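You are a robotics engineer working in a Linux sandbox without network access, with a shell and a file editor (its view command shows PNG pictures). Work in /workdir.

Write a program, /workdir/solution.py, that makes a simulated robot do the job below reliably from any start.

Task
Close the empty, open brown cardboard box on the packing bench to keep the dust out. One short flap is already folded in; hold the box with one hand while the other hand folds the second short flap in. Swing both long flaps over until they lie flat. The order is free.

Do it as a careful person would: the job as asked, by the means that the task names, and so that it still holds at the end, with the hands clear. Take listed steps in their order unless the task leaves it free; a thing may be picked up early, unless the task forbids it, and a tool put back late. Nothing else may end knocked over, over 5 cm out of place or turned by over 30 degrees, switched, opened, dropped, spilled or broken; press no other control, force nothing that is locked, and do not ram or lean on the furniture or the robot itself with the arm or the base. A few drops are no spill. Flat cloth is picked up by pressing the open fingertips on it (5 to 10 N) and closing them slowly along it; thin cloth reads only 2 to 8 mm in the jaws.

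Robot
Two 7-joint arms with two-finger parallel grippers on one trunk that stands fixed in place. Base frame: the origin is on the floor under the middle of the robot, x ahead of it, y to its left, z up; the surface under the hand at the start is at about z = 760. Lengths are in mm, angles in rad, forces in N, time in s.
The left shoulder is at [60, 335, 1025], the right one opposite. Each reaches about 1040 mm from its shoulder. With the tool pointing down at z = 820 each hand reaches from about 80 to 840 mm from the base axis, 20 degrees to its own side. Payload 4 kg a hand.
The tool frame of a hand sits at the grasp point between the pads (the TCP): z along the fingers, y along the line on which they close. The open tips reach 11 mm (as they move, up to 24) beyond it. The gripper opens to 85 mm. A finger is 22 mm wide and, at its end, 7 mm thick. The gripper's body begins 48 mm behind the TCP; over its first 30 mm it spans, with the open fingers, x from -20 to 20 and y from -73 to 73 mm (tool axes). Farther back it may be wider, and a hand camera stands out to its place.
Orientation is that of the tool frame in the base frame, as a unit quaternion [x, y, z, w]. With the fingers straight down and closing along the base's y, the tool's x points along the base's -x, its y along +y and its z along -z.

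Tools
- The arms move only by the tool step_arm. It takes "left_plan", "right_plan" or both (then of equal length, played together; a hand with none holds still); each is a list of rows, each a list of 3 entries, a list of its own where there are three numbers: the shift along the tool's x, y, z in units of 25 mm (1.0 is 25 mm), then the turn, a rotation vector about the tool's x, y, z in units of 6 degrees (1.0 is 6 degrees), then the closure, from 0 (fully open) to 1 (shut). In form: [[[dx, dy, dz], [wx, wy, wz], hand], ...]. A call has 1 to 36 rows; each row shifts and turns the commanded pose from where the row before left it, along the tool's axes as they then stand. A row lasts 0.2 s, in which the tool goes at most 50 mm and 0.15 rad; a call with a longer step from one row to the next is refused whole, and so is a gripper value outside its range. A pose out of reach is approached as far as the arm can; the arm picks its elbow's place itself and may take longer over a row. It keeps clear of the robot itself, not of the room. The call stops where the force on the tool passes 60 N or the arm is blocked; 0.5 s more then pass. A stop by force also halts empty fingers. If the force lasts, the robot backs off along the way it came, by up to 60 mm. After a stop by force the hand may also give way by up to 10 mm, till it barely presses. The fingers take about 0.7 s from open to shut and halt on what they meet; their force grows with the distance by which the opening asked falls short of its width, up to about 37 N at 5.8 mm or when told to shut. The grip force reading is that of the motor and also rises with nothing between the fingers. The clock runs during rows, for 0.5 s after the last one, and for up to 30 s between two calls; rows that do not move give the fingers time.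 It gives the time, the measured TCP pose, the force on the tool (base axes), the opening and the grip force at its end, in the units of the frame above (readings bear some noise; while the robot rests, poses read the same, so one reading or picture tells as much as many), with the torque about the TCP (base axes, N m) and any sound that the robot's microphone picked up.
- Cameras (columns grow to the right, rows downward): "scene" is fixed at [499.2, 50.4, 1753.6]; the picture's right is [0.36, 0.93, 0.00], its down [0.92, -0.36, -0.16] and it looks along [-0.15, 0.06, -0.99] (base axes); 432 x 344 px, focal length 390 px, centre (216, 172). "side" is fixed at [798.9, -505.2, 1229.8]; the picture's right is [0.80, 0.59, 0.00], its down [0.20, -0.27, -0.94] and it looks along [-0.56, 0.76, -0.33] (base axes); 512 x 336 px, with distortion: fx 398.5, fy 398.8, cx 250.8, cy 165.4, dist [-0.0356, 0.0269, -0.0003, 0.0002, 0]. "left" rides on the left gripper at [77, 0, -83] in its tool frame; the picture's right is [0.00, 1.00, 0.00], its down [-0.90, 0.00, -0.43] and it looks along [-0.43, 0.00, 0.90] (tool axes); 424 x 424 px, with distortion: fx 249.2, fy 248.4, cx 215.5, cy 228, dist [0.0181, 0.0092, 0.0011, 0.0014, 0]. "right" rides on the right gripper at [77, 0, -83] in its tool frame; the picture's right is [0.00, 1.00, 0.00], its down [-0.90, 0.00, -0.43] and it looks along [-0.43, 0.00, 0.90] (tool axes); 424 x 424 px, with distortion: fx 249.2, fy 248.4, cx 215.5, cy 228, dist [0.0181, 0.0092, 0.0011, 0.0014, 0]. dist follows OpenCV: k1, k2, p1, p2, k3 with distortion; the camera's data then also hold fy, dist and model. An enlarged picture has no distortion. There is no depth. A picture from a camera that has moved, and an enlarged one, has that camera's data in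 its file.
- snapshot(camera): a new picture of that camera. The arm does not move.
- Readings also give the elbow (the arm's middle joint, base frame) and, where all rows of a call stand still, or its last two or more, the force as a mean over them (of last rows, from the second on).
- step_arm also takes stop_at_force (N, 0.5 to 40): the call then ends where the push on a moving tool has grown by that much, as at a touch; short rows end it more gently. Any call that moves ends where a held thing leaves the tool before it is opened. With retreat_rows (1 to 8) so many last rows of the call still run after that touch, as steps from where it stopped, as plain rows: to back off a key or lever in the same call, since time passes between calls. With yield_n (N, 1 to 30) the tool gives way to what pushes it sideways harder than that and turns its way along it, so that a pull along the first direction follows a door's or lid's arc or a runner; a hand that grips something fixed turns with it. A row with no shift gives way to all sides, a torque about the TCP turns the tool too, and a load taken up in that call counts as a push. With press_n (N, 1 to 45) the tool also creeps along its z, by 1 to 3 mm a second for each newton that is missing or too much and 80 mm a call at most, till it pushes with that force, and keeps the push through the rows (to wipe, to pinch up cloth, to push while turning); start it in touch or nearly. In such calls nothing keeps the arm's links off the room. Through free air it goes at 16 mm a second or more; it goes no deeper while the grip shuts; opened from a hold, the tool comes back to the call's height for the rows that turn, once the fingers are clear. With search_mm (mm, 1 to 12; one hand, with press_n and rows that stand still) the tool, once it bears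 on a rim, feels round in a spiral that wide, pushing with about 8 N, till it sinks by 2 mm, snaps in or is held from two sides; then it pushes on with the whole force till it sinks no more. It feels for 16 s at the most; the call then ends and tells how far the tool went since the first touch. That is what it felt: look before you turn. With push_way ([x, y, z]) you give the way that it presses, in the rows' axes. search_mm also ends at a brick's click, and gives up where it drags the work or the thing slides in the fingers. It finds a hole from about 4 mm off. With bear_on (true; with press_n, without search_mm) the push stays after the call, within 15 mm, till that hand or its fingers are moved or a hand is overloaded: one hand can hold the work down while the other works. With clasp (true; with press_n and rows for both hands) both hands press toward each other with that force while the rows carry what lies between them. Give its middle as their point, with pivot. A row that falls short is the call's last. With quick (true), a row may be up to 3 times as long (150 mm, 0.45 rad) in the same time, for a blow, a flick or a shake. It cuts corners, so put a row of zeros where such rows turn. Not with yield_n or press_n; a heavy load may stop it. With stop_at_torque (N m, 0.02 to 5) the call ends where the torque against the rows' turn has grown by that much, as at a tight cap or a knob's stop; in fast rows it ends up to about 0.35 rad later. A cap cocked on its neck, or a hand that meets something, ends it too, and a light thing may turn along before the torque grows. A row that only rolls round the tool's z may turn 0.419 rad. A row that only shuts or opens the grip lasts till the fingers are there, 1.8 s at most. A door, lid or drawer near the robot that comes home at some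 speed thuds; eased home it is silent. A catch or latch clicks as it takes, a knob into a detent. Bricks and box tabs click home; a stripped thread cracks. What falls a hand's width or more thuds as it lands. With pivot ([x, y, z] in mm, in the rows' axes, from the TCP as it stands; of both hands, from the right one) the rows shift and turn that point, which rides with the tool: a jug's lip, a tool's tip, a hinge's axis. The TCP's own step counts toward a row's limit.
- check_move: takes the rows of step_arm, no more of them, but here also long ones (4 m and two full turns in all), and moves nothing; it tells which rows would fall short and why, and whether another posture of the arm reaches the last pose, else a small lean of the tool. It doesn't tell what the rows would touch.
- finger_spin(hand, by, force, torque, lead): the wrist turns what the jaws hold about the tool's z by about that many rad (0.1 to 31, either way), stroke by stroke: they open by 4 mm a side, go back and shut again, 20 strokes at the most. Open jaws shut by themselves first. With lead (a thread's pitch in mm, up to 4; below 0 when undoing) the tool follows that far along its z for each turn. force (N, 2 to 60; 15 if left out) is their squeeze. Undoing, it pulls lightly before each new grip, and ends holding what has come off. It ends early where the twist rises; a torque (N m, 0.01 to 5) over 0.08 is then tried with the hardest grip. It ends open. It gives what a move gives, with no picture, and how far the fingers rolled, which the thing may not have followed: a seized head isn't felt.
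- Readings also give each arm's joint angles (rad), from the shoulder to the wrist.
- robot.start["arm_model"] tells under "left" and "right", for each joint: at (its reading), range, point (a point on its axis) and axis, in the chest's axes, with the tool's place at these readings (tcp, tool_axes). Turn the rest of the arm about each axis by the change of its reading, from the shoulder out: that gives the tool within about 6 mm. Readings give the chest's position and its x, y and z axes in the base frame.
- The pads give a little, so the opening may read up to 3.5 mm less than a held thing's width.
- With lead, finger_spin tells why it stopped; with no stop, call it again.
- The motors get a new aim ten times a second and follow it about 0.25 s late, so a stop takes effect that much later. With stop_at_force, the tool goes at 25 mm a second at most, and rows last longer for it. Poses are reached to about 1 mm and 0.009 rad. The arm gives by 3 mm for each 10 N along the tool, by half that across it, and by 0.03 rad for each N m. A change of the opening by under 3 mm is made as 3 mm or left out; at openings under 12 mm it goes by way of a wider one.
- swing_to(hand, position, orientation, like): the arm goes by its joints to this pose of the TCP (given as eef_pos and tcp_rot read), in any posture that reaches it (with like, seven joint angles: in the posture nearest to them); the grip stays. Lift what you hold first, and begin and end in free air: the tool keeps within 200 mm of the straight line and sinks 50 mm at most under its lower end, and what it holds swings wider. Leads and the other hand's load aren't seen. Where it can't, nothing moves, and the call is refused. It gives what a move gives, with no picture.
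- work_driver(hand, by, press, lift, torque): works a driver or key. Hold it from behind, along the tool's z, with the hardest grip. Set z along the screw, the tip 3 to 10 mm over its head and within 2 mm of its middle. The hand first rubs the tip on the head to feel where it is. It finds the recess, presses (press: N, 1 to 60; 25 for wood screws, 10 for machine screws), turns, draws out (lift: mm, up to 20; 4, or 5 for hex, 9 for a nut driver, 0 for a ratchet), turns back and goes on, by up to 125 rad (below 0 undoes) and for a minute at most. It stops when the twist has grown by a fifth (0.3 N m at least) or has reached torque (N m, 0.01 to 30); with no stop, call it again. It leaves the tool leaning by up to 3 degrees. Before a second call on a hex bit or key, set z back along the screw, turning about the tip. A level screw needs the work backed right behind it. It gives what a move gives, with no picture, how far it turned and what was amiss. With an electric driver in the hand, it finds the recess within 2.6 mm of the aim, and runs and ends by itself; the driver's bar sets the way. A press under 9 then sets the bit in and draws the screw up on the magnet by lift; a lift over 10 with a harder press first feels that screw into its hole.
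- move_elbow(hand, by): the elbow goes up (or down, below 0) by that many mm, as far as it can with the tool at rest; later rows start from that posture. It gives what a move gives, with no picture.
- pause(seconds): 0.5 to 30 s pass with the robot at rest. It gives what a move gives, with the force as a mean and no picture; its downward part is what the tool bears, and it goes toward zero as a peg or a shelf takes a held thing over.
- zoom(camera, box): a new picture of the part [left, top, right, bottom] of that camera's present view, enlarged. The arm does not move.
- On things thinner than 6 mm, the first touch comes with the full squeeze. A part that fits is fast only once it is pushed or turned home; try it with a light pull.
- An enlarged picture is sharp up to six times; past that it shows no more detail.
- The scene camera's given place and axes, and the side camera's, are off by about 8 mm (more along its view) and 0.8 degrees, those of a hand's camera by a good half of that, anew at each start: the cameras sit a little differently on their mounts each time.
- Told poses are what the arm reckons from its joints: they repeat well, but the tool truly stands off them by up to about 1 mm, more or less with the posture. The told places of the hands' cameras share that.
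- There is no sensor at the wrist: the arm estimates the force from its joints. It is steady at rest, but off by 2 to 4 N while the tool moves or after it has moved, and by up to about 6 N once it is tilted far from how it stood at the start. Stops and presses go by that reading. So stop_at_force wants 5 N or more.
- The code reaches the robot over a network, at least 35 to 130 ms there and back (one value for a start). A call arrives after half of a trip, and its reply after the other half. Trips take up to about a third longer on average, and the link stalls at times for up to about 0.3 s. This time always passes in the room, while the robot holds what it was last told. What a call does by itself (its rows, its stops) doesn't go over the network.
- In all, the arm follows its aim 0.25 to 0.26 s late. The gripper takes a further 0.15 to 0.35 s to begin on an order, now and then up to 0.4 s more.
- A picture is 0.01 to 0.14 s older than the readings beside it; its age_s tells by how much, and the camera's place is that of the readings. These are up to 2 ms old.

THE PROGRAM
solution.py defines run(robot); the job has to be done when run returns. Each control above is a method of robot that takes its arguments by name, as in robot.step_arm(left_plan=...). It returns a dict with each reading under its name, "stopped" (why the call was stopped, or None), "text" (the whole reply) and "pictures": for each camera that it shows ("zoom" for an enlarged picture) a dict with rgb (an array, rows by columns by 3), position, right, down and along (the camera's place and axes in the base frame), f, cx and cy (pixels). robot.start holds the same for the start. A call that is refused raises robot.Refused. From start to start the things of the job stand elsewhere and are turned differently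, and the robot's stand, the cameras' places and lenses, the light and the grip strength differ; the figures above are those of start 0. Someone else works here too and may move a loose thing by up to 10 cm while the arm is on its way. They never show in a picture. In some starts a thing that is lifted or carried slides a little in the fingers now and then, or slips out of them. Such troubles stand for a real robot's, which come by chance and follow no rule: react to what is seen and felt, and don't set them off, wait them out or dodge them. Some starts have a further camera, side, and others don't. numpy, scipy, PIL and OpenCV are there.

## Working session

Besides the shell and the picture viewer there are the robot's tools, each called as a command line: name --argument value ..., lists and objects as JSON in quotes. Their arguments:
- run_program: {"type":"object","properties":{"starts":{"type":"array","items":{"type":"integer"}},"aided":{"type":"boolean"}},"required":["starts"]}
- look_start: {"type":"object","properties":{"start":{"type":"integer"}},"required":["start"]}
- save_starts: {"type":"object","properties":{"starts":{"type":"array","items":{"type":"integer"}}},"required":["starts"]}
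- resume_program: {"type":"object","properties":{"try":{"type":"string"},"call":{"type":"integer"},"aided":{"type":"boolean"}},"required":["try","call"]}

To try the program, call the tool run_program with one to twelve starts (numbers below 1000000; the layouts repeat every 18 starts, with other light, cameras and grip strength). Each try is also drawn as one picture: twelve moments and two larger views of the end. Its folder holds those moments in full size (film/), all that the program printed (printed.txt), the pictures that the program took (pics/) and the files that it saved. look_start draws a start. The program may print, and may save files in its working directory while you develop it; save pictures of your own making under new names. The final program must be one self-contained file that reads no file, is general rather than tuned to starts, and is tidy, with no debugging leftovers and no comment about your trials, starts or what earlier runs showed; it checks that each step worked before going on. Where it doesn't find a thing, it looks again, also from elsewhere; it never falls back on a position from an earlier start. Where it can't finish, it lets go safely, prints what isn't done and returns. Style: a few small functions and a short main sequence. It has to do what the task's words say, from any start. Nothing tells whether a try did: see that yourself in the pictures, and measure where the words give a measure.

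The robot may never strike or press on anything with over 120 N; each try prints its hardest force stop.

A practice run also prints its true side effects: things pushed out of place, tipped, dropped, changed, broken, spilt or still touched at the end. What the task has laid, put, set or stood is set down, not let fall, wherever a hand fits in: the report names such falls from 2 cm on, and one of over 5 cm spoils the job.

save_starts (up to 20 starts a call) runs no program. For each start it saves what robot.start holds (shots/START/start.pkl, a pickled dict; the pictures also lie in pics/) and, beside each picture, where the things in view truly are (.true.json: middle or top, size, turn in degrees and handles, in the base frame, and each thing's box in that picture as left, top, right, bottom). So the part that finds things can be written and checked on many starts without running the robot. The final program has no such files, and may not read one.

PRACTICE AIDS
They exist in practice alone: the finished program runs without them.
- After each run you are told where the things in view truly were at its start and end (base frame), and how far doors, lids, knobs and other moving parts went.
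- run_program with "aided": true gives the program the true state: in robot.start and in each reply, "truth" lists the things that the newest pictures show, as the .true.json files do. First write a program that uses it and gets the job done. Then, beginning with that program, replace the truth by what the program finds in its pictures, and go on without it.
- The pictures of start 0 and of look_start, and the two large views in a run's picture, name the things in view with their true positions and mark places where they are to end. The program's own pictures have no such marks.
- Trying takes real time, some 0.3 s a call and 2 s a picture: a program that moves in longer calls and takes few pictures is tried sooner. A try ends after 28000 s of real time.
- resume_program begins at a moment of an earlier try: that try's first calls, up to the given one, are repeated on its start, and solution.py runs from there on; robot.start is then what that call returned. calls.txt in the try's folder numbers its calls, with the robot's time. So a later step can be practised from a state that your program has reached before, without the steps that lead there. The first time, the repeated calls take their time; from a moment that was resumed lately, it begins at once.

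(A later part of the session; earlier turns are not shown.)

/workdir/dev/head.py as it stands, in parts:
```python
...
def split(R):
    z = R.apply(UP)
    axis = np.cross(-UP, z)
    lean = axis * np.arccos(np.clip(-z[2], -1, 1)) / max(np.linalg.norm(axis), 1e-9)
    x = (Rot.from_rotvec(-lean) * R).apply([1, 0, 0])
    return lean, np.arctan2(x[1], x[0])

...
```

run_program --starts '[19,20,21,22,23,24,25,26,27,29,31,33]' --aided true

```text
start 19: the program ran to its end; ended at 65 s after 50 calls; force stops 0; side effects: none; picture: runs/005_start19/film.png
truly, at the start (base frame, mm): master carton middle [525.0, 129.0, 823.0], turned -85.0 degrees; left flap of the master carton middle [513.0, 265.0, 924.0], turned to 108.0 degrees (shut 0.0, open 108.0); front flap of the master carton middle [429.0, 120.0, 927.0], turned to 108.0 degrees (shut 0.0, open 108.0); back flap of the master carton middle [621.0, 138.0, 927.0], turned to 108.0 degrees (shut 0.0, open 108.0); right flap of the master carton middle [532.0, 47.0, 885.0], turned to -0.0 degrees (shut 0.0, open 108.0); scrap of tape middle [608.0, 523.0, 760.0], turned -65.0 degrees
truly, at the end (base frame, mm): master carton middle [526.0, 136.0, 823.0], turned -85.0 degrees; left flap of the master carton middle [519.0, 218.0, 885.0], turned to -0.0 degrees (shut 0.0, open 108.0); front flap of the master carton middle [484.0, 133.0, 888.0], turned to -0.0 degrees (shut 0.0, open 108.0); back flap of the master carton middle [569.0, 140.0, 888.0], turned to -0.0 degrees (shut 0.0, open 108.0); right flap of the master carton middle [534.0, 54.0, 885.0], turned to -0.0 degrees (shut 0.0, open 108.0); right dust flap middle [721.0, -232.0, 894.0], turned to 90.0 degrees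 (shut 0.0, open 90.0); tuck flap middle [753.0, -288.0, 952.0], turned to 12.0 degrees (shut 90.0, open 0.0)
truly, parts that move: left flap of the master carton turns from 0 (shut) to 108 (open) degrees: 108 at the start, -0 to 108 on the way, -0 at the end; front flap of the master carton turns from 0 (shut) to 108 (open) degrees: 108 at the start, -0 to 108.1 on the way, -0 at the end; back flap of the master carton turns from 0 (shut) to 108 (open) degrees: 108 at the start, -0 to 108.1 on the way, -0 at the end; right flap of the master carton turns from 0 (shut) to 108 (open) degrees: -0 at the start, -0 to -0 on the way, -0 at the end; tuck flap turns from 90 (shut) to 0 (open) degrees: 12 at the start, 12 to 12 on the way, 12 at the end; right dust flap turns from 0 (shut) to 90 (open) degrees: 90 at the start, 90 to 90 on the way, 90 at the end; right dust flap turns from 0 (shut) to 90 (open) degrees: 90 at the start, 90 to 90 on the way, 90 at the end; right dust flap turns from 0 (shut) to 90 (open) degrees: 90 at the start, 90 to 90 on the way, 90 at the end
hold right [20.  0.] 556.4013295740147

start 20: the program ran to its end; ended at 66 s after 49 calls; force stops 0; side effects: none; picture: runs/005_start20/film.png
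truly, at the start (base frame, mm): master carton middle [502.0, -6.0, 823.0], turned 13.0 degrees; left flap of the master carton middle [369.0, -36.0, 924.0], turned to 108.0 degrees (shut 0.0, open 108.0); front flap of the master carton middle [523.0, -100.0, 927.0], turned to 108.0 degrees (shut 0.0, open 108.0); back flap of the master carton middle [481.0, 88.0, 927.0], turned to 108.0 degrees (shut 0.0, open 108.0); right flap of the master carton middle [582.0, 12.0, 885.0], turned to -0.0 degrees (shut 0.0, open 108.0); right dust flap middle [771.0, -232.0, 894.0], turned to 90.0 degrees (shut 0.0, open 90.0); tuck flap middle [803.0, -288.0, 952.0], turned to 12.0 degrees (shut 90.0, open 0.0); carton lid middle [805.0, -288.0, 911.0], turned to 90.0 degrees (shut 0.0, open 90.0); left dust flap middle [773.0, -344.0, 894.0], turned to 90.0 degrees (shut 0.0, open 90.0)
truly, at the end (base frame, mm): master carton middle [494.0, -8.0, 823.0], turned 13.0 degrees; left flap of the master carton middle [414.0, -26.0, 885.0], turned to -0.0 degrees (shut 0.0, open 108.0); front flap of the master carton middle [504.0, -49.0, 888.0], turned to -0.0 degrees (shut 0.0, open 108.0); back flap of the master carton middle [485.0, 34.0, 888.0], turned to -0.0 degrees (shut 0.0, open 108.0); right flap of the master carton middle [575.0, 10.0, 885.0], turned to -0.0 degrees (shut 0.0, open 108.0)
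truly, parts that move: left flap of the master carton turns from 0 (shut) to 108 (open) degrees: 108 at the start, -0 to 108 on the way, -0 at the end; front flap of the master carton turns from 0 (shut) to 108 (open) degrees: 108 at the start, -0 to 108.1 on the way, -0 at the end; back flap of the master carton turns from 0 (shut) to 108 (open) degrees: 108 at the start, -0 to 108.1 on the way, -0 at the end; right flap of the master carton turns from 0 (shut) to 108 (open) degrees: -0 at the start, -0 to -0 on the way, -0 at the end; right dust flap turns from 0 (shut) to 90 (open) degrees: 90 at the start, 90 to 90 on the way, 90 at the end; tuck flap turns from 90 (shut) to 0 (open) degrees: 12 at the start, 12 to 12 on the way, 12 at the end; carton lid turns from 0 (shut) to 90 (open) degrees: 90 at the start, 90 to 90 on the way, 90 at the end; left dust flap turns from 0 (shut) to 90 (open) degrees: 90 at the start, 90 to 90 on the way, 90 at the end
hold left [16. 10.] 683.2681347246001

start 21: the program ran to its end; ended at 66 s after 50 calls; force stops 0; side effects: none; picture: runs/005_start21/film.png
truly, at the start (base frame, mm): master carton middle [537.0, -83.0, 823.0], turned 33.0 degrees; left flap of the master carton middle [423.0, -157.0, 924.0], turned to 108.0 degrees (shut 0.0, open 108.0); front flap of the master carton middle [589.0, -164.0, 927.0], turned to 108.0 degrees (shut 0.0, open 108.0); back flap of the master carton middle [485.0, -2.0, 927.0], turned to 108.0 degrees (shut 0.0, open 108.0); right flap of the master carton middle [606.0, -38.0, 885.0], turned to -0.0 degrees (shut 0.0, open 108.0)
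truly, at the end (base frame, mm): master carton middle [532.0, -86.0, 823.0], turned 33.0 degrees; left flap of the master carton middle [462.0, -131.0, 885.0], turned to -0.0 degrees (shut 0.0, open 108.0); front flap of the master carton middle [555.0, -122.0, 888.0], turned to -0.0 degrees (shut 0.0, open 108.0); back flap of the master carton middle [509.0, -51.0, 888.0], turned to -0.0 degrees (shut 0.0, open 108.0); right flap of the master carton middle [601.0, -42.0, 885.0], turned to -0.0 degrees (shut 0.0, open 108.0); tuck flap middle [803.0, -338.0, 952.0], turned to 12.0 degrees (shut 90.0, open 0.0)
truly, parts that move: left flap of the master carton turns from 0 (shut) to 108 (open) degrees: 108 at the start, -0 to 108 on the way, -0 at the end; front flap of the master carton turns from 0 (shut) to 108 (open) degrees: 108 at the start, -0 to 108.1 on the way, -0 at the end; back flap of the master carton turns from 0 (shut) to 108 (open) degrees: 108 at the start, -0 to 108.1 on the way, -0 at the end; right flap of the master carton turns from 0 (shut) to 108 (open) degrees: -0 at the start, -0 to -0 on the way, -0 at the end; right dust flap turns from 0 (shut) to 90 (open) degrees: 90 at the start, 90 to 90 on the way, 90 at the end; right dust flap turns from 0 (shut) to 90 (open) degrees: 90 at the start, 90 to 90 on the way, 90 at the end; tuck flap turns from 90 (shut) to 0 (open) degrees: 12 at the start, 12 to 12 on the way, 12 at the end; carton lid turns from 0 (shut) to 90 (open) degrees: 90 at the start, 90 to 90 on the way, 90 at the end
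hold left [16. 10.] 683.1971999147025

start 22: the program ran to its end; ended at 76 s after 50 calls; force stops 0; side effects: none; picture: runs/005_start22/film.png
truly, at the start (base frame, mm): master carton middle [459.0, 106.0, 823.0], turned 116.0 degrees; left flap of the master carton middle [518.0, -17.0, 924.0], turned to 108.0 degrees (shut 0.0, open 108.0); front flap of the master carton middle [546.0, 148.0, 927.0], turned to 108.0 degrees (shut 0.0, open 108.0); back flap of the master carton middle [372.0, 64.0, 927.0], turned to 108.0 degrees (shut 0.0, open 108.0); right flap of the master carton middle [423.0, 180.0, 885.0], turned to -0.0 degrees (shut 0.0, open 108.0); right dust flap middle [721.0, -182.0, 894.0], turned to 90.0 degrees (shut 0.0, open 90.0); tuck flap middle [753.0, -238.0, 952.0], turned to 12.0 degrees (shut 90.0, open 0.0); carton lid middle [755.0, -238.0, 911.0], turned to 90.0 degrees (shut 0.0, open 90.0); left dust flap middle [723.0, -294.0, 894.0], turned to 90.0 degrees (shut 0.0, open 90.0); right dust flap middle [795.0, -175.0, 894.0], turned to 90.0 degrees (shut 0.0, open 90.0); volume knob middle [654.0, -367.0, 850.0], turned to 60.0 degrees (shut 0.0, open 120.0); scrap of tape middle [683.0, 23.0, 760.0], turned -48.0 degrees; speaker carton middle [720.0, -238.0, 819.0], turned 91.0 degrees; tuck flap middle [829.0, -230.0, 952.0], turned to 12.0 degrees (shut 90.0, open 0.0); carton lid middle [830.0, -230.0, 911.0], turned to 90.0 degrees (shut 0.0, open 90.0); power key middle [657.0, -394.0, 846.0], slid to -0.0 (shut 0.0, open 2.0)
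truly, at the end (base frame, mm): master carton middle [466.0, 95.0, 823.0], turned 116.0 degrees; left flap of the master carton middle [502.0, 21.0, 885.0], turned to -0.0 degrees (shut 0.0, open 108.0); front flap of the master carton middle [504.0, 114.0, 888.0], turned to -0.0 degrees (shut 0.0, open 108.0); back flap of the master carton middle [428.0, 77.0, 888.0], turned to -0.0 degrees (shut 0.0, open 108.0); right flap of the master carton middle [430.0, 170.0, 885.0], turned to -0.0 degrees (shut 0.0, open 108.0)
truly, parts that move: left flap of the master carton turns from 0 (shut) to 108 (open) degrees: 108 at the start, -0 to 108 on the way, -0 at the end; front flap of the master carton turns from 0 (shut) to 108 (open) degrees: 108 at the start, -0 to 108.1 on the way, -0 at the end; back flap of the master carton turns from 0 (shut) to 108 (open) degrees: 108 at the start, -0 to 108.1 on the way, -0 at the end; right flap of the master carton turns from 0 (shut) to 108 (open) degrees: -0 at the start, -0 to -0 on the way, -0 at the end; right dust flap turns from 0 (shut) to 90 (open) degrees: 90 at the start, 90 to 90 on the way, 90 at the end; tuck flap turns from 90 (shut) to 0 (open) degrees: 12 at the start, 12 to 12 on the way, 12 at the end; carton lid turns from 0 (shut) to 90 (open) degrees: 90 at the start, 90 to 90 on the way, 90 at the end; left dust flap turns from 0 (shut) to 90 (open) degrees: 90 at the start, 90 to 90 on the way, 90 at the end
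hold left [20.  0.] 336.33029990045856

start 23: the program ran to its end; ended at 75 s after 50 calls; force stops 1, the hardest at 67 N; side effects: none; picture: runs/005_start23/film.png
truly, at the start (base frame, mm): master carton middle [487.0, -124.0, 823.0], turned -31.0 degrees; left flap of the master carton middle [370.0, -54.0, 924.0], turned to 108.0 degrees (shut 0.0, open 108.0); front flap of the master carton middle [437.0, -207.0, 927.0], turned to 108.0 degrees (shut 0.0, open 108.0); back flap of the master carton middle [537.0, -42.0, 927.0], turned to 108.0 degrees (shut 0.0, open 108.0); right flap of the master carton middle [558.0, -167.0, 885.0], turned to -0.0 degrees (shut 0.0, open 108.0); scrap of tape middle [683.0, -27.0, 760.0], turned -48.0 degrees; right dust flap middle [721.0, -232.0, 894.0], turned to 90.0 degrees (shut 0.0, open 90.0); right dust flap middle [795.0, -225.0, 894.0], turned to 90.0 degrees (shut 0.0, open 90.0); tuck flap middle [753.0, -288.0, 952.0], turned to 12.0 degrees (shut 90.0, open 0.0); white packing bag middle [833.0, 96.0, 768.0], its own corners [[945.0, 210.0, 767.0], [746.0, 229.0, 760.0], [724.0, -10.0, 762.0], [922.0, -29.0, 769.0]], 100% lying open; white packing bag middle [831.0, 58.0, 761.0], its own corners [[950.0, -51.0, 760.0], [965.0, 148.0, 761.0], [726.0, 167.0, 760.0], [710.0, -33.0, 760.0]], 100% lying open; volume knob middle [654.0, -417.0, 850.0], turned to 60.0 degrees (shut 0.0, open 120.0); carton lid middle [755.0, -288.0, 911.0], turned to 90.0 degrees (shut 0.0, open 90.0); white packing bag middle [852.0, 55.0, 763.0], its own corners [[753.0, -72.0, 760.0], [953.0, -70.0, 761.0], [951.0, 169.0, 763.0], [751.0, 168.0, 761.0]], 100% lying open; left dust flap middle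 [723.0, -344.0, 894.0], turned to 90.0 degrees (shut 0.0, open 90.0); white packing bag middle [859.0, 44.0, 767.0], its own corners [[995.0, 130.0, 764.0], [807.0, 196.0, 763.0], [728.0, -30.0, 762.0], [916.0, -96.0, 765.0]], 100% lying open
truly, at the end (base frame, mm): master carton middle [484.0, -127.0, 823.0], turned -31.0 degrees; left flap of the master carton middle [394.0, -73.0, 922.0], turned to 63.1 degrees (shut 0.0, open 108.0); front flap of the master carton middle [441.0, -197.0, 929.0], turned to 88.4 degrees (shut 0.0, open 108.0); back flap of the master carton middle [526.0, -56.0, 929.0], turned to 88.4 degrees (shut 0.0, open 108.0); right flap of the master carton middle [554.0, -169.0, 885.0], turned to -0.0 degrees (shut 0.0, open 108.0); tuck flap middle [753.0, -288.0, 952.0], turned to 12.0 degrees (shut 90.0, open 0.0); volume knob middle [654.0, -417.0, 850.0], turned to 60.0 degrees (shut 0.0, open 120.0)
truly, parts that move: left flap of the master carton turns from 0 (shut) to 108 (open) degrees: 108 at the start, 63.1 to 108 on the way, 63.1 at the end; front flap of the master carton turns from 0 (shut) to 108 (open) degrees: 108 at the start, 88.3 to 108.1 on the way, 88.4 at the end; back flap of the master carton turns from 0 (shut) to 108 (open) degrees: 108 at the start, 88.1 to 108.1 on the way, 88.4 at the end; right flap of the master carton turns from 0 (shut) to 108 (open) degrees: -0 at the start, -0 to -0 on the way, -0 at the end; right dust flap turns from 0 (shut) to 90 (open) degrees: 90 at the start, 90 to 90 on the way, 90 at the end; right dust flap turns from 0 (shut) to 90 (open) degrees: 90 at the start, 90 to 90 on the way, 90 at the end; tuck flap turns from 90 (shut) to 0 (open) degrees: 12 at the start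, 12 to 12 on the way, 12 at the end; volume knob turns from 0 (shut) to 120 (open) degrees: 60 at the start, 60 to 60 on the way, 60 at the end
hold right [20.  0.] 630.9268263811371
MISS 89.45695166769367 None

start 24: the program ran to its end; ended at 68 s after 49 calls; force stops 0; side effects: none; picture: runs/005_start24/film.png
truly, at the start (base frame, mm): master carton middle [414.0, -44.0, 823.0], turned -118.0 degrees; left flap of the master carton middle [478.0, 76.0, 924.0], turned to 108.0 degrees (shut 0.0, open 108.0); front flap of the master carton middle [329.0, 1.0, 927.0], turned to 108.0 degrees (shut 0.0, open 108.0); back flap of the master carton middle [499.0, -89.0, 927.0], turned to 108.0 degrees (shut 0.0, open 108.0); right flap of the master carton middle [375.0, -117.0, 885.0], turned to -0.0 degrees (shut 0.0, open 108.0); right dust flap middle [721.0, -282.0, 894.0], turned to 90.0 degrees (shut 0.0, open 90.0); tuck flap middle [753.0, -338.0, 952.0], turned to 12.0 degrees (shut 90.0, open 0.0); carton lid middle [755.0, -338.0, 911.0], turned to 90.0 degrees (shut 0.0, open 90.0); left dust flap middle [723.0, -394.0, 894.0], turned to 90.0 degrees (shut 0.0, open 90.0); right dust flap middle [795.0, -275.0, 894.0], turned to 90.0 degrees (shut 0.0, open 90.0); speaker carton middle [720.0, -338.0, 819.0], turned 91.0 degrees; power key middle [657.0, -494.0, 846.0], slid to -0.0 (shut 0.0, open 2.0)
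truly, at the end (base frame, mm): master carton middle [419.0, -36.0, 823.0], turned -118.0 degrees; left flap of the master carton middle [458.0, 37.0, 885.0], turned to -0.0 degrees (shut 0.0, open 108.0); front flap of the master carton middle [381.0, -16.0, 888.0], turned to -0.0 degrees (shut 0.0, open 108.0); back flap of the master carton middle [456.0, -56.0, 888.0], turned to -0.0 degrees (shut 0.0, open 108.0); right flap of the master carton middle [380.0, -109.0, 885.0], turned to -0.0 degrees (shut 0.0, open 108.0)
truly, parts that move: left flap of the master carton turns from 0 (shut) to 108 (open) degrees: 108 at the start, -0 to 108 on the way, -0 at the end; front flap of the master carton turns from 0 (shut) to 108 (open) degrees: 108 at the start, -0 to 108.1 on the way, -0 at the end; back flap of the master carton turns from 0 (shut) to 108 (open) degrees: 108 at the start, -0 to 108.1 on the way, -0 at the end; right flap of the master carton turns from 0 (shut) to 108 (open) degrees: -0 at the start, -0 to -0 on the way, -0 at the end; right dust flap turns from 0 (shut) to 90 (open) degrees: 90 at the start, 90 to 90 on the way, 90 at the end; tuck flap turns from 90 (shut) to 0 (open) degrees: 12 at the start, 12 to 12 on the way, 12 at the end; carton lid turns from 0 (shut) to 90 (open) degrees: 90 at the start, 90 to 90 on the way, 90 at the end; left dust flap turns from 0 (shut) to 90 (open) degrees: 90 at the start, 90 to 90 on the way, 90 at the end
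hold right [20.  0.] 308.25799277600487

start 25: the program ran to its end; ended at 72 s after 50 calls; force stops 0; side effects: none; picture: runs/005_start25/film.png
truly, at the start (base frame, mm): master carton middle [479.0, 91.0, 823.0], turned -88.0 degrees; left flap of the master carton middle [474.0, 227.0, 924.0], turned to 108.0 degrees (shut 0.0, open 108.0); front flap of the master carton middle [383.0, 87.0, 927.0], turned to 108.0 degrees (shut 0.0, open 108.0); back flap of the master carton middle [575.0, 95.0, 927.0], turned to 108.0 degrees (shut 0.0, open 108.0); right flap of the master carton middle [482.0, 8.0, 885.0], turned to -0.0 degrees (shut 0.0, open 108.0)
truly, at the end (base frame, mm): master carton middle [480.0, 99.0, 823.0], turned -88.0 degrees; left flap of the master carton middle [477.0, 181.0, 885.0], turned to -0.0 degrees (shut 0.0, open 108.0); front flap of the master carton middle [437.0, 97.0, 888.0], turned to -0.0 degrees (shut 0.0, open 108.0); back flap of the master carton middle [522.0, 101.0, 888.0], turned to -0.0 degrees (shut 0.0, open 108.0); right flap of the master carton middle [483.0, 16.0, 885.0], turned to -0.0 degrees (shut 0.0, open 108.0)
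truly, parts that move: left flap of the master carton turns from 0 (shut) to 108 (open) degrees: 108 at the start, -0 to 108 on the way, -0 at the end; front flap of the master carton turns from 0 (shut) to 108 (open) degrees: 108 at the start, -0 to 108.1 on the way, -0 at the end; back flap of the master carton turns from 0 (shut) to 108 (open) degrees: 108 at the start, -0 to 108.1 on the way, -0 at the end; right flap of the master carton turns from 0 (shut) to 108 (open) degrees: -0 at the start, -0 to -0 on the way, -0 at the end; right dust flap turns from 0 (shut) to 90 (open) degrees: 90 at the start, 90 to 90 on the way, 90 at the end; tuck flap turns from 90 (shut) to 0 (open) degrees: 12 at the start, 12 to 12 on the way, 12 at the end; carton lid turns from 0 (shut) to 90 (open) degrees: 90 at the start, 90 to 90 on the way, 90 at the end; right dust flap turns from 0 (shut) to 90 (open) degrees: 90 at the start, 90 to 90 on the way, 90 at the end
hold right [20.  0.] 491.5679199460605

start 26: the program ran to its end; ended at 70 s after 50 calls; force stops 0; side effects: none; picture: runs/005_start26/film.png
truly, at the start (base frame, mm): master carton middle [521.0, -77.0, 823.0], turned -122.0 degrees; left flap of the master carton middle [593.0, 38.0, 924.0], turned to 108.0 degrees (shut 0.0, open 108.0); front flap of the master carton middle [440.0, -26.0, 927.0], turned to 108.0 degrees (shut 0.0, open 108.0); back flap of the master carton middle [602.0, -128.0, 927.0], turned to 108.0 degrees (shut 0.0, open 108.0); right flap of the master carton middle [477.0, -147.0, 885.0], turned to -0.0 degrees (shut 0.0, open 108.0); tuck flap middle [753.0, -238.0, 952.0], turned to 12.0 degrees (shut 90.0, open 0.0); right dust flap middle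 [721.0, -182.0, 894.0], turned to 90.0 degrees (shut 0.0, open 90.0); left dust flap middle [723.0, -294.0, 894.0], turned to 90.0 degrees (shut 0.0, open 90.0); volume knob middle [654.0, -367.0, 850.0], turned to 60.0 degrees (shut 0.0, open 120.0); carton lid middle [755.0, -238.0, 911.0], turned to 90.0 degrees (shut 0.0, open 90.0); power key middle [657.0, -394.0, 846.0], slid to -0.0 (shut 0.0, open 2.0)
truly, at the end (base frame, mm): master carton middle [525.0, -71.0, 823.0], turned -122.0 degrees; left flap of the master carton middle [569.0, -1.0, 885.0], turned to -0.0 degrees (shut 0.0, open 108.0); front flap of the master carton middle [489.0, -48.0, 888.0], turned to -0.0 degrees (shut 0.0, open 108.0); back flap of the master carton middle [561.0, -94.0, 888.0], turned to -0.0 degrees (shut 0.0, open 108.0); right flap of the master carton middle [481.0, -141.0, 885.0], turned to -0.0 degrees (shut 0.0, open 108.0); tuck flap middle [753.0, -238.0, 952.0], turned to 12.0 degrees (shut 90.0, open 0.0); left dust flap middle [723.0, -294.0, 894.0], turned to 90.0 degrees (shut 0.0, open 90.0); volume knob middle [654.0, -367.0, 850.0], turned to 60.0 degrees (shut 0.0, open 120.0); carton lid middle [755.0, -238.0, 911.0], turned to 90.0 degrees (shut 0.0, open 90.0); right dust flap middle [721.0, -182.0, 894.0], turned to 90.0 degrees (shut 0.0, open 90.0)
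truly, parts that move: left flap of the master carton turns from 0 (shut) to 108 (open) degrees: 108 at the start, -0 to 108 on the way, -0 at the end; front flap of the master carton turns from 0 (shut) to 108 (open) degrees: 108 at the start, -0 to 108.1 on the way, -0 at the end; back flap of the master carton turns from 0 (shut) to 108 (open) degrees: 108 at the start, -0 to 108.1 on the way, -0 at the end; right flap of the master carton turns from 0 (shut) to 108 (open) degrees: -0 at the start, -0 to -0 on the way, -0 at the end; tuck flap turns from 90 (shut) to 0 (open) degrees: 12 at the start, 12 to 12 on the way, 12 at the end; right dust flap turns from 0 (shut) to 90 (open) degrees: 90 at the start, 90 to 90 on the way, 90 at the end; left dust flap turns from 0 (shut) to 90 (open) degrees: 90 at the start, 90 to 90 on the way, 90 at the end; volume knob turns from 0 (shut) to 120 (open) degrees: 60 at the start, 60 to 60 on the way, 60 at the end
hold right [20.  0.] 380.78034580078986

start 27: the program ran to its end; ended at 76 s after 50 calls; force stops 0; side effects: none; picture: runs/005_start27/film.png
truly, at the start (base frame, mm): master carton middle [449.0, 146.0, 823.0], turned 49.0 degrees; left flap of the master carton middle [359.0, 43.0, 924.0], turned to 108.0 degrees (shut 0.0, open 108.0); front flap of the master carton middle [521.0, 83.0, 927.0], turned to 108.0 degrees (shut 0.0, open 108.0); back flap of the master carton middle [377.0, 209.0, 927.0], turned to 108.0 degrees (shut 0.0, open 108.0); right flap of the master carton middle [503.0, 208.0, 885.0], turned to -0.0 degrees (shut 0.0, open 108.0); scrap of tape middle [608.0, 473.0, 760.0], turned -65.0 degrees; near dust flap middle [582.0, 632.0, 804.0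], turned to 0.0 degrees (shut -60.0, open 90.0); scrap of tape middle [683.0, -77.0, 760.0], turned -48.0 degrees; tuck flap middle [510.0, 711.0, 804.0], turned to -0.0 degrees (shut -60.0, open 90.0); side wall of the flat carton middle [658.0, 644.0, 804.0], turned to -0.0 degrees (shut 0.0, open 90.0); picture face middle [654.0, 665.0, 806.0], turned to -0.0 degrees (shut 0.0, open 90.0)
truly, at the end (base frame, mm): master carton middle [443.0, 139.0, 823.0], turned 49.0 degrees; left flap of the master carton middle [389.0, 77.0, 885.0], turned to -0.0 degrees (shut 0.0, open 108.0); front flap of the master carton middle [475.0, 111.0, 888.0], turned to -0.0 degrees (shut 0.0, open 108.0); back flap of the master carton middle [411.0, 167.0, 888.0], turned to -0.0 degrees (shut 0.0, open 108.0); right flap of the master carton middle [497.0, 201.0, 885.0], turned to -0.0 degrees (shut 0.0, open 108.0)
truly, parts that move: left flap of the master carton turns from 0 (shut) to 108 (open) degrees: 108 at the start, -0 to 108 on the way, -0 at the end; front flap of the master carton turns from 0 (shut) to 108 (open) degrees: 108 at the start, -0 to 108.1 on the way, -0 at the end; back flap of the master carton turns from 0 (shut) to 108 (open) degrees: 108 at the start, -0 to 108.1 on the way, -0 at the end; right flap of the master carton turns from 0 (shut) to 108 (open) degrees: -0 at the start, -0 to -0 on the way, -0 at the end; near dust flap turns from -60 (shut) to 90 (open) degrees: 0 at the start, 0 to 0 on the way, 0 at the end; tuck flap turns from -60 (shut) to 90 (open) degrees: -0 at the start, -0 to -0 on the way, -0 at the end; side wall of the flat carton turns from 0 (shut) to 90 (open) degrees: -0 at the start, -0 to -0 on the way, -0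 at the end; picture face turns from 0 (shut) to 90 (open) degrees: -0 at the start, -0 to -0 on the way, -0 at the end
hold left [20.  0.] 544.3279825529092

start 29: the program ran to its end; ended at 66 s after 50 calls; force stops 0; side effects: none; picture: runs/005_start29/film.png
truly, at the start (base frame, mm): master carton middle [507.0, -169.0, 823.0], turned 85.0 degrees; left flap of the master carton middle [496.0, -305.0, 924.0], turned to 108.0 degrees (shut 0.0, open 108.0); front flap of the master carton middle [603.0, -177.0, 927.0], turned to 108.0 degrees (shut 0.0, open 108.0); back flap of the master carton middle [411.0, -161.0, 927.0], turned to 108.0 degrees (shut 0.0, open 108.0); right flap of the master carton middle [514.0, -87.0, 885.0], turned to -0.0 degrees (shut 0.0, open 108.0); right dust flap middle [721.0, -182.0, 894.0], turned to 90.0 degrees (shut 0.0, open 90.0); volume knob middle [654.0, -367.0, 850.0], turned to 60.0 degrees (shut 0.0, open 120.0); power key middle [657.0, -394.0, 846.0], slid to -0.0 (shut 0.0, open 2.0); tuck flap middle [753.0, -237.0, 952.0], turned to 12.0 degrees (shut 90.0, open 0.0); volume knob middle [663.0, -487.0, 850.0], turned to 60.0 degrees (shut 0.0, open 120.0)
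truly, at the end (base frame, mm): master carton middle [508.0, -177.0, 823.0], turned 85.0 degrees; left flap of the master carton middle [501.0, -259.0, 885.0], turned to -0.0 degrees (shut 0.0, open 108.0); front flap of the master carton middle [550.0, -180.0, 888.0], turned to -0.0 degrees (shut 0.0, open 108.0); back flap of the master carton middle [466.0, -173.0, 888.0], turned to -0.0 degrees (shut 0.0, open 108.0); right flap of the master carton middle [515.0, -94.0, 885.0], turned to -0.0 degrees (shut 0.0, open 108.0); volume knob middle [654.0, -367.0, 850.0], turned to 60.0 degrees (shut 0.0, open 120.0); power key middle [657.0, -394.0, 846.0], slid to -0.0 (shut 0.0, open 2.0); volume knob middle [663.0, -487.0, 850.0], turned to 60.0 degrees (shut 0.0, open 120.0); left dust flap middle [723.0, -294.0, 894.0], turned to 90.0 degrees (shut 0.0, open 90.0); tuck flap middle [753.0, -237.0, 952.0], turned to 12.0 degrees (shut 90.0, open 0.0); power key middle [662.0, -514.0, 846.0], slid to -0.0 (shut 0.0, open 2.0)
truly, parts that move: left flap of the master carton turns from 0 (shut) to 108 (open) degrees: 108 at the start, -0 to 108 on the way, -0 at the end; front flap of the master carton turns from 0 (shut) to 108 (open) degrees: 108 at the start, -0 to 108.1 on the way, -0 at the end; back flap of the master carton turns from 0 (shut) to 108 (open) degrees: 108 at the start, -0 to 108.1 on the way, -0 at the end; right flap of the master carton turns from 0 (shut) to 108 (open) degrees: -0 at the start, -0 to -0 on the way, -0 at the end; right dust flap turns from 0 (shut) to 90 (open) degrees: 90 at the start, 90 to 90 on the way, 90 at the end; volume knob turns from 0 (shut) to 120 (open) degrees: 60 at the start, 60 to 60 on the way, 60 at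 the end; power key slides from 0 (shut) to 2 (open) mm: -0 at the start, -0 to -0 on the way, -0 at the end; tuck flap turns from 90 (shut) to 0 (open) degrees: 12 at the start, 12 to 12 on the way, 12 at the end
hold left [20.  0.] 559.5632481383997

start 31: the program ran to its end; ended at 70 s after 49 calls; force stops 0; side effects: none; picture: runs/005_start31/film.png
truly, at the start (base frame, mm): master carton middle [416.0, 144.0, 823.0], turned 6.0 degrees; left flap of the master carton middle [281.0, 130.0, 924.0], turned to 108.0 degrees (shut 0.0, open 108.0); front flap of the master carton middle [426.0, 48.0, 927.0], turned to 108.0 degrees (shut 0.0, open 108.0); back flap of the master carton middle [406.0, 240.0, 927.0], turned to 108.0 degrees (shut 0.0, open 108.0); right flap of the master carton middle [498.0, 152.0, 885.0], turned to -0.0 degrees (shut 0.0, open 108.0); scrap of tape middle [608.0, 523.0, 760.0], turned -65.0 degrees
truly, at the end (base frame, mm): master carton middle [405.0, 142.0, 823.0], turned 6.0 degrees; left flap of the master carton middle [323.0, 134.0, 885.0], turned to -0.0 degrees (shut 0.0, open 108.0); front flap of the master carton middle [409.0, 100.0, 888.0], turned to -0.0 degrees (shut 0.0, open 108.0); back flap of the master carton middle [400.0, 185.0, 888.0], turned to -0.0 degrees (shut 0.0, open 108.0); right flap of the master carton middle [487.0, 151.0, 885.0], turned to -0.0 degrees (shut 0.0, open 108.0)
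truly, parts that move: left flap of the master carton turns from 0 (shut) to 108 (open) degrees: 108 at the start, -0 to 108 on the way, -0 at the end; front flap of the master carton turns from 0 (shut) to 108 (open) degrees: 108 at the start, -0 to 108 on the way, -0 at the end; back flap of the master carton turns from 0 (shut) to 108 (open) degrees: 108 at the start, -0 to 108.1 on the way, -0 at the end; right flap of the master carton turns from 0 (shut) to 108 (open) degrees: -0 at the start, -0 to -0 on the way, -0 at the end; tuck flap turns from 90 (shut) to 0 (open) degrees: 12 at the start, 12 to 12 on the way, 12 at the end; right dust flap turns from 0 (shut) to 90 (open) degrees: 90 at the start, 90 to 90 on the way, 90 at the end; right dust flap turns from 0 (shut) to 90 (open) degrees: 90 at the start, 90 to 90 on the way, 90 at the end; right dust flap turns from 0 (shut) to 90 (open) degrees: 90 at the start, 90 to 90 on the way, 90 at the end
hold left [20.  0.] 610.3020562794065
MISS 51.275345603722805 None

start 33: the program ran to its end; ended at 64 s after 49 calls; force stops 0; side effects: none; picture: runs/005_start33/film.png
truly, at the start (base frame, mm): master carton middle [586.0, -136.0, 823.0], turned 47.0 degrees; left flap of the master carton middle [493.0, -236.0, 924.0], turned to 108.0 degrees (shut 0.0, open 108.0); front flap of the master carton middle [656.0, -202.0, 927.0], turned to 108.0 degrees (shut 0.0, open 108.0); back flap of the master carton middle [516.0, -70.0, 927.0], turned to 108.0 degrees (shut 0.0, open 108.0); right flap of the master carton middle [642.0, -76.0, 885.0], turned to -0.0 degrees (shut 0.0, open 108.0); volume knob middle [754.0, -467.0, 850.0], turned to 60.0 degrees (shut 0.0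, open 120.0); right dust flap middle [821.0, -282.0, 894.0], turned to 90.0 degrees (shut 0.0, open 90.0); tuck flap middle [853.0, -338.0, 952.0], turned to 12.0 degrees (shut 90.0, open 0.0); left dust flap middle [823.0, -394.0, 894.0], turned to 90.0 degrees (shut 0.0, open 90.0); power key middle [757.0, -494.0, 846.0], slid to -0.0 (shut 0.0, open 2.0); carton lid middle [855.0, -338.0, 911.0], turned to 90.0 degrees (shut 0.0, open 90.0)
truly, at the end (base frame, mm): master carton middle [582.0, -140.0, 823.0], turned 47.0 degrees; left flap of the master carton middle [526.0, -201.0, 885.0], turned to -0.0 degrees (shut 0.0, open 108.0); front flap of the master carton middle [613.0, -169.0, 888.0], turned to -0.0 degrees (shut 0.0, open 108.0); back flap of the master carton middle [551.0, -111.0, 888.0], turned to -0.0 degrees (shut 0.0, open 108.0); right flap of the master carton middle [638.0, -80.0, 885.0], turned to -0.0 degrees (shut 0.0, open 108.0)
truly, parts that move: left flap of the master carton turns from 0 (shut) to 108 (open) degrees: 108 at the start, -0 to 108 on the way, -0 at the end; front flap of the master carton turns from 0 (shut) to 108 (open) degrees: 108 at the start, -0 to 108.1 on the way, -0 at the end; back flap of the master carton turns from 0 (shut) to 108 (open) degrees: 108 at the start, -0 to 108.1 on the way, -0 at the end; right flap of the master carton turns from 0 (shut) to 108 (open) degrees: -0 at the start, -0 to -0 on the way, -0 at the end; volume knob turns from 0 (shut) to 120 (open) degrees: 60 at the start, 60 to 60 on the way, 60 at the end; right dust flap turns from 0 (shut) to 90 (open) degrees: 90 at the start, 90 to 90 on the way, 90 at the end; tuck flap turns from 90 (shut) to 0 (open) degrees: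 12 at the start, 12 to 12 on the way, 12 at the end; left dust flap turns from 0 (shut) to 90 (open) degrees: 90 at the start, 90 to 90 on the way, 90 at the end
hold left [14. 18.] 662.374790664171
```

```bash
cd /workdir/runs; f(){ sed 's/np.float64//g; s/  */ /g; s/, /,/g' | cut -c1-200; }; head -22 005_start23/log.txt | f; echo;  head -8 005_start31/log.txt | f; python3 - <<'EOF'
import pickle
for s in (23,31):
    for d in pickle.load(open(f'005_start{s}/data.pkl','rb'))[:3]:
        st=d['state']; print(s,d['tag'],st['left_joint angles'],st['left_elbow'],st['right_joint angles'],st['right_elbow'])
import re
for s in [19,20,21,22,23,24,25,26,27,29,31,33]:
    L=open(f'005_start{s}/log.txt').read().split('\n')
    H=open(f'005_start{s}/printed.txt').read().split()[1][0]
    i=L.index('# touch'); j=L.index('# lift test')
    out=[]
    for l in L[i:j+2]:
        if l.startswith('#'):
            if 'height' in l: out.append(l[13:])
            continue
        m=re.search(r"\('%s', \[.*?\], \[(.*?)\], ([\d.]+), ([\d.-]+)\)"%H,l)
        out.append(f"{m[1].split()[-1]}/{m[2]}/{m[3]}"+('*' if 'held thing' in l else ''))
    print(s,*out)
EOF
```

```text
0.0 [ 487. -124.] -31.1 [ -0. 108. 108. 108.] ('l',[540.3,56.2,1068.9],[0.0,0.0,0.0],85.3,0.2) ('r',[365.7,-279.1,1137.4],[0.0,0.0,0.0],85.3,0.0) 
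6.2 [ 487. -124.] -31.1 [ -0. 108. 108. 108.] ('l',[416.4,224.1,1208.0],[0.9,0.6,1.7],85.3,0.0) ('r',[416.6,-224.6,1207.2],[-0.1,0.3,-2.2],85.3,0.1) 
# survey
11.5 [ 487. -124.] -31.1 [ -0. 108. 108. 108.] ('l',[332.2,-31.2,1008.9],[1.6,0.5,-0.4],0.0,21.6) ('r',[574.3,-189.6,1017.7],[-1.2,0.3,-0.5],66.4,0.0) 
# hover
13.3 [ 487. -124.] -31.1 [ -0. 108. 108. 108.] ('l',[332.0,-31.0,1008.9],[1.5,0.6,-0.1],0.0,21.9) ('r',[574.7,-191.7,903.3],[-0.8,1.3,-0.6],66.4,0.0) 
# touch
15.5 [ 487. -124.] -31.1 [ -0. 108. 108. 108.] ('l',[332.0,-31.0,1009.0],[1.7,0.6,-0.3],0.0,22.2) ('r',[574.7,-191.0,890.0],[-2.2,0.1,6.4],67.2,3.5) 
# height err -1.3
17.6 [ 486. -123.] -31.0 [ -0. 108. 108. 108.] ('l',[332.1,-31.0,1008.9],[1.7,0.7,-0.2],0.0,22.0) ('r',[564.2,-185.0,889.9],[0.8,0.0,3.4],68.0,1.2) 
# press
19.8 [ 486. -123.] -31.0 [ -0. 108. 108. 108.] ('l',[331.8,-31.0,1009.0],[1.9,0.7,-0.3],0.0,21.8) ('r',[563.8,-184.8,888.5],[-1.9,-0.8,15.6],69.6,9.8) 
22.1 [ 486. -123.] -31.0 [ -0. 108. 108. 108.] ('l',[331.9,-31.0,1009.0],[1.7,0.5,-0.1],0.0,21.6) ('r',[565.4,-185.5,890.3],[3.3,-1.3,15.8],65.9,13.3) 
24.5 [ 485. -123.] -31.1 [ -0. 108. 108. 108.] ('l',[332.0,-31.0,1009.0],[1.8,0.7,-0.2],0.0,22.2) ('r',[566.1,-186.0,892.1],[2.6,-2.1,15.4],62.4,13.0) 
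# held
27.0 [ 485. -123.] -31.1 [ -0. 108. 108. 108.] ('l',[329.3,-29.3,970.6],[2.1,1.5,2.6],0.0,22.3) ('r',[565.8,-185.8,892.1],[2.1,-1.9,15.7],62.0,12.9) 
31.6 [ 484. -122.] -31.2 [ -0. 74.8 108.1 108.1] ('l',[382.7,-61.5,968.0],[-0.1,0.2,-0.2],0.0,22.6) ('r',[565.3,-185.7,892.1],[1.2,-1.4,16.0],62.0,12.3) 
# press
33.9 [ 484. -122.] -31.2 [ -0. 67.1 108.1 108.1] ('l',[382.6,-61.5,944.7],[0.1,0.3,-1.7],0.0,22.2) ('r',[565.2,-185.5,892.1],[1.0,-1.4,15.8],61.6,11.7) 
34.7 [ 484. -122.] -31.1 [ -0. 67.1 108.1 108.1] ('l',[382.5,-61.5,945.1],[0.5,0.3,-1.5],0.0,22.4) ('r',[565.1,-185.5,892.1],[0.8,-1.3,16.0],61.6,11.9) 
# short
# lift test

0.0 [416. 144.] 5.7 [ -0. 108. 108. 108.] ('l',[416.4,349.8,1096.2],[0.0,0.0,0.0],85.1,0.1) ('r',[376.0,15.9,1114.4],[0.0,0.0,0.0],85.1,0.0) 
6.2 [416. 144.] 5.7 [ -0. 108. 108. 108.] ('l',[416.4,224.3,1207.8],[0.3,-0.6,1.4],85.1,0.1) ('r',[415.8,-224.5,1207.0],[-0.7,-0.6,-1.2],85.1,0.1) 
# survey
13.1 [416. 144.] 5.7 [ -0. 108. 108. 108.] ('l',[523.2,165.4,1016.7],[0.1,0.1,1.4],66.4,0.1) ('r',[235.7,125.4,1009.4],[0.6,1.1,0.2],0.0,23.9) 
# hover
14.6 [416. 144.] 5.7 [ -0. 108. 108. 108.] ('l',[523.1,166.6,902.8],[-0.2,-0.3,1.3],66.4,0.0) ('r',[235.6,125.5,1009.3],[0.9,0.7,0.2],0.0,24.7) 
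# touch
16.8 [416. 144.] 5.7 [ -0. 108. 108. 108.] ('l',[523.8,166.4,892.0],[-0.8,0.1,1.9],66.4,0.1) ('r',[235.6,125.5,1009.3],[1.0,0.6,0.2],0.0,24.3) 
23 survey [-0.117, -0.068, 0.099, 1.606, -0.623, 1.473, 0.161] [30.9, 332.1, 1445.0] [0.948, -0.18, 0.974, 1.627, -0.449, 1.372, -0.009] [26.1, -392.1, 1440.1]
23 hover [0.578, 0.426, -0.52, 1.501, 0.22, 1.274, 0.995] [207.1, 241.9, 1409.0] [0.438, 0.85, 0.831, 0.866, -0.733, 1.932, 1.161] [351.9, -200.8, 1299.0]
23 held [0.576, 0.424, -0.518, 1.503, 0.218, 1.272, 0.993] [205.9, 242.1, 1409.9] [0.51, 0.942, 0.824, 1.147, -0.759, 1.646, 1.295] [363.1, -168.9, 1268.0]
31 survey [0.981, -0.19, 0.99, 1.625, -0.433, 1.367, -0.023] [25.0, 396.0, 1438.9] [0.365, -0.096, 0.531, 1.621, -0.579, 1.44, 0.115] [27.9, -349.0, 1444.0]
31 hover [0.279, 0.717, 0.045, 0.965, -0.152, 1.791, 1.223] [327.0, 258.8, 1341.9] [1.066, 0.468, -0.216, 1.379, 0.105, 1.306, 0.382] [156.1, -166.9, 1401.0]
31 held [0.286, 0.789, 0.049, 1.25, -0.164, 1.445, 1.269] [347.8, 251.0, 1321.1] [1.066, 0.469, -0.216, 1.379, 0.105, 1.306, 0.382] [156.1, -166.9, 1401.0]
19 6.0/66.8/1.3 -1.3 3.3/66.8/1.0 15.5/68.0/9.8 3.4/62.8/0.8* 15.0/60.5/10.1 15.0/60.5/9.7 15.2/60.5/10.8 16.2/60.5/10.3 16.2/60.5/10.1 2.0/58.0/1.1*
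20 6.4/67.5/2.5 -1.3 2.5/68.0/0.8 16.1/71.1/9.9 15.6/68.3/10.1 15.6/68.3/10.4 15.8/68.3/10.2 15.5/68.3/9.6 15.8/68.3/10.1 0.3/62.4/0.3*
21 3.9/66.9/1.0 -1.2 0.7/66.4/0.4 15.8/68.3/6.1 16.3/65.2/14.2 15.9/60.5/8.1 16.0/60.5/8.9 16.2/60.5/8.5 15.9/60.5/8.0 16.1/60.5/8.2 2.2/58.0/0.8*
22 3.0/66.4/0.1 5.8 3.2/66.4/0.3 16.9/67.2/6.2 16.6/65.5/16.3 15.9/62.7/17.6 16.5/62.7/17.9 15.5/62.7/17.9 15.3/62.7/17.7 15.5/62.7/17.6 2.4/58.5/0.3*
23 6.4/67.2/3.5 -1.3 3.4/68.0/1.2 15.6/69.6/9.8 15.8/65.9/13.3 15.4/62.4/13.0 15.7/62.0/12.9 16.0/62.0/12.3 15.8/61.6/11.7 16.0/61.6/11.9 2.5/59.6/0.2*
24 6.2/67.6/3.2 -1.5 0.2/67.3/1.0 15.6/70.1/13.1 14.9/65.7/11.2 15.0/65.7/11.1 14.2/65.7/10.9 18.1/65.1/10.6 16.9/65.7/11.0 -2.1/62.3/0.0*
25 5.6/67.2/2.9 -1.0 4.0/67.6/3.2 14.6/69.5/11.2 15.4/67.2/14.8 15.8/62.8/10.7 15.8/62.4/10.9 16.1/62.4/10.2 15.8/62.4/10.1 16.2/62.4/10.5 1.5/58.0/0.9*
26 5.1/67.3/1.8 -1.4 0.2/66.2/0.3 15.9/69.5/8.0 17.7/67.3/10.9 15.8/67.0/19.2 15.7/67.0/20.0 15.6/67.0/19.7 15.0/67.0/19.6 15.3/67.0/19.7 -0.8/58.7/0.3*
27 5.7/67.1/2.7 -1.3 1.7/66.8/0.9 15.7/68.0/7.2 15.5/65.2/15.2 16.3/61.9/19.0 16.3/61.9/18.3 16.5/61.9/18.8 16.3/61.9/18.3 16.1/61.9/18.3 -0.3/59.2/0.1*
29 2.8/66.2/0.6 -0.3 0.9/66.2/0.1 15.4/67.3/6.4 16.6/66.2/18.1 17.0/60.5/6.7 17.1/60.5/7.1 17.0/60.5/6.6 16.8/60.5/6.7 16.7/60.5/7.1 2.3/58.3/0.6*
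31 1.9/66.4/0.1 0.7 1.4/66.4/0.0 15.9/68.0/6.1 16.0/66.4/16.2 16.0/66.4/16.4 16.1/66.4/16.9 15.9/66.4/16.3 15.9/66.4/16.1 1.3/52.8/0.1*
33 6.8/66.8/1.8 -1.3 1.1/66.8/0.3 16.6/69.6/7.8 16.3/66.0/9.2 16.2/65.6/8.6 16.3/65.6/8.4 16.1/65.6/8.6 16.1/65.6/8.7 2.3/63.6/2.0
```

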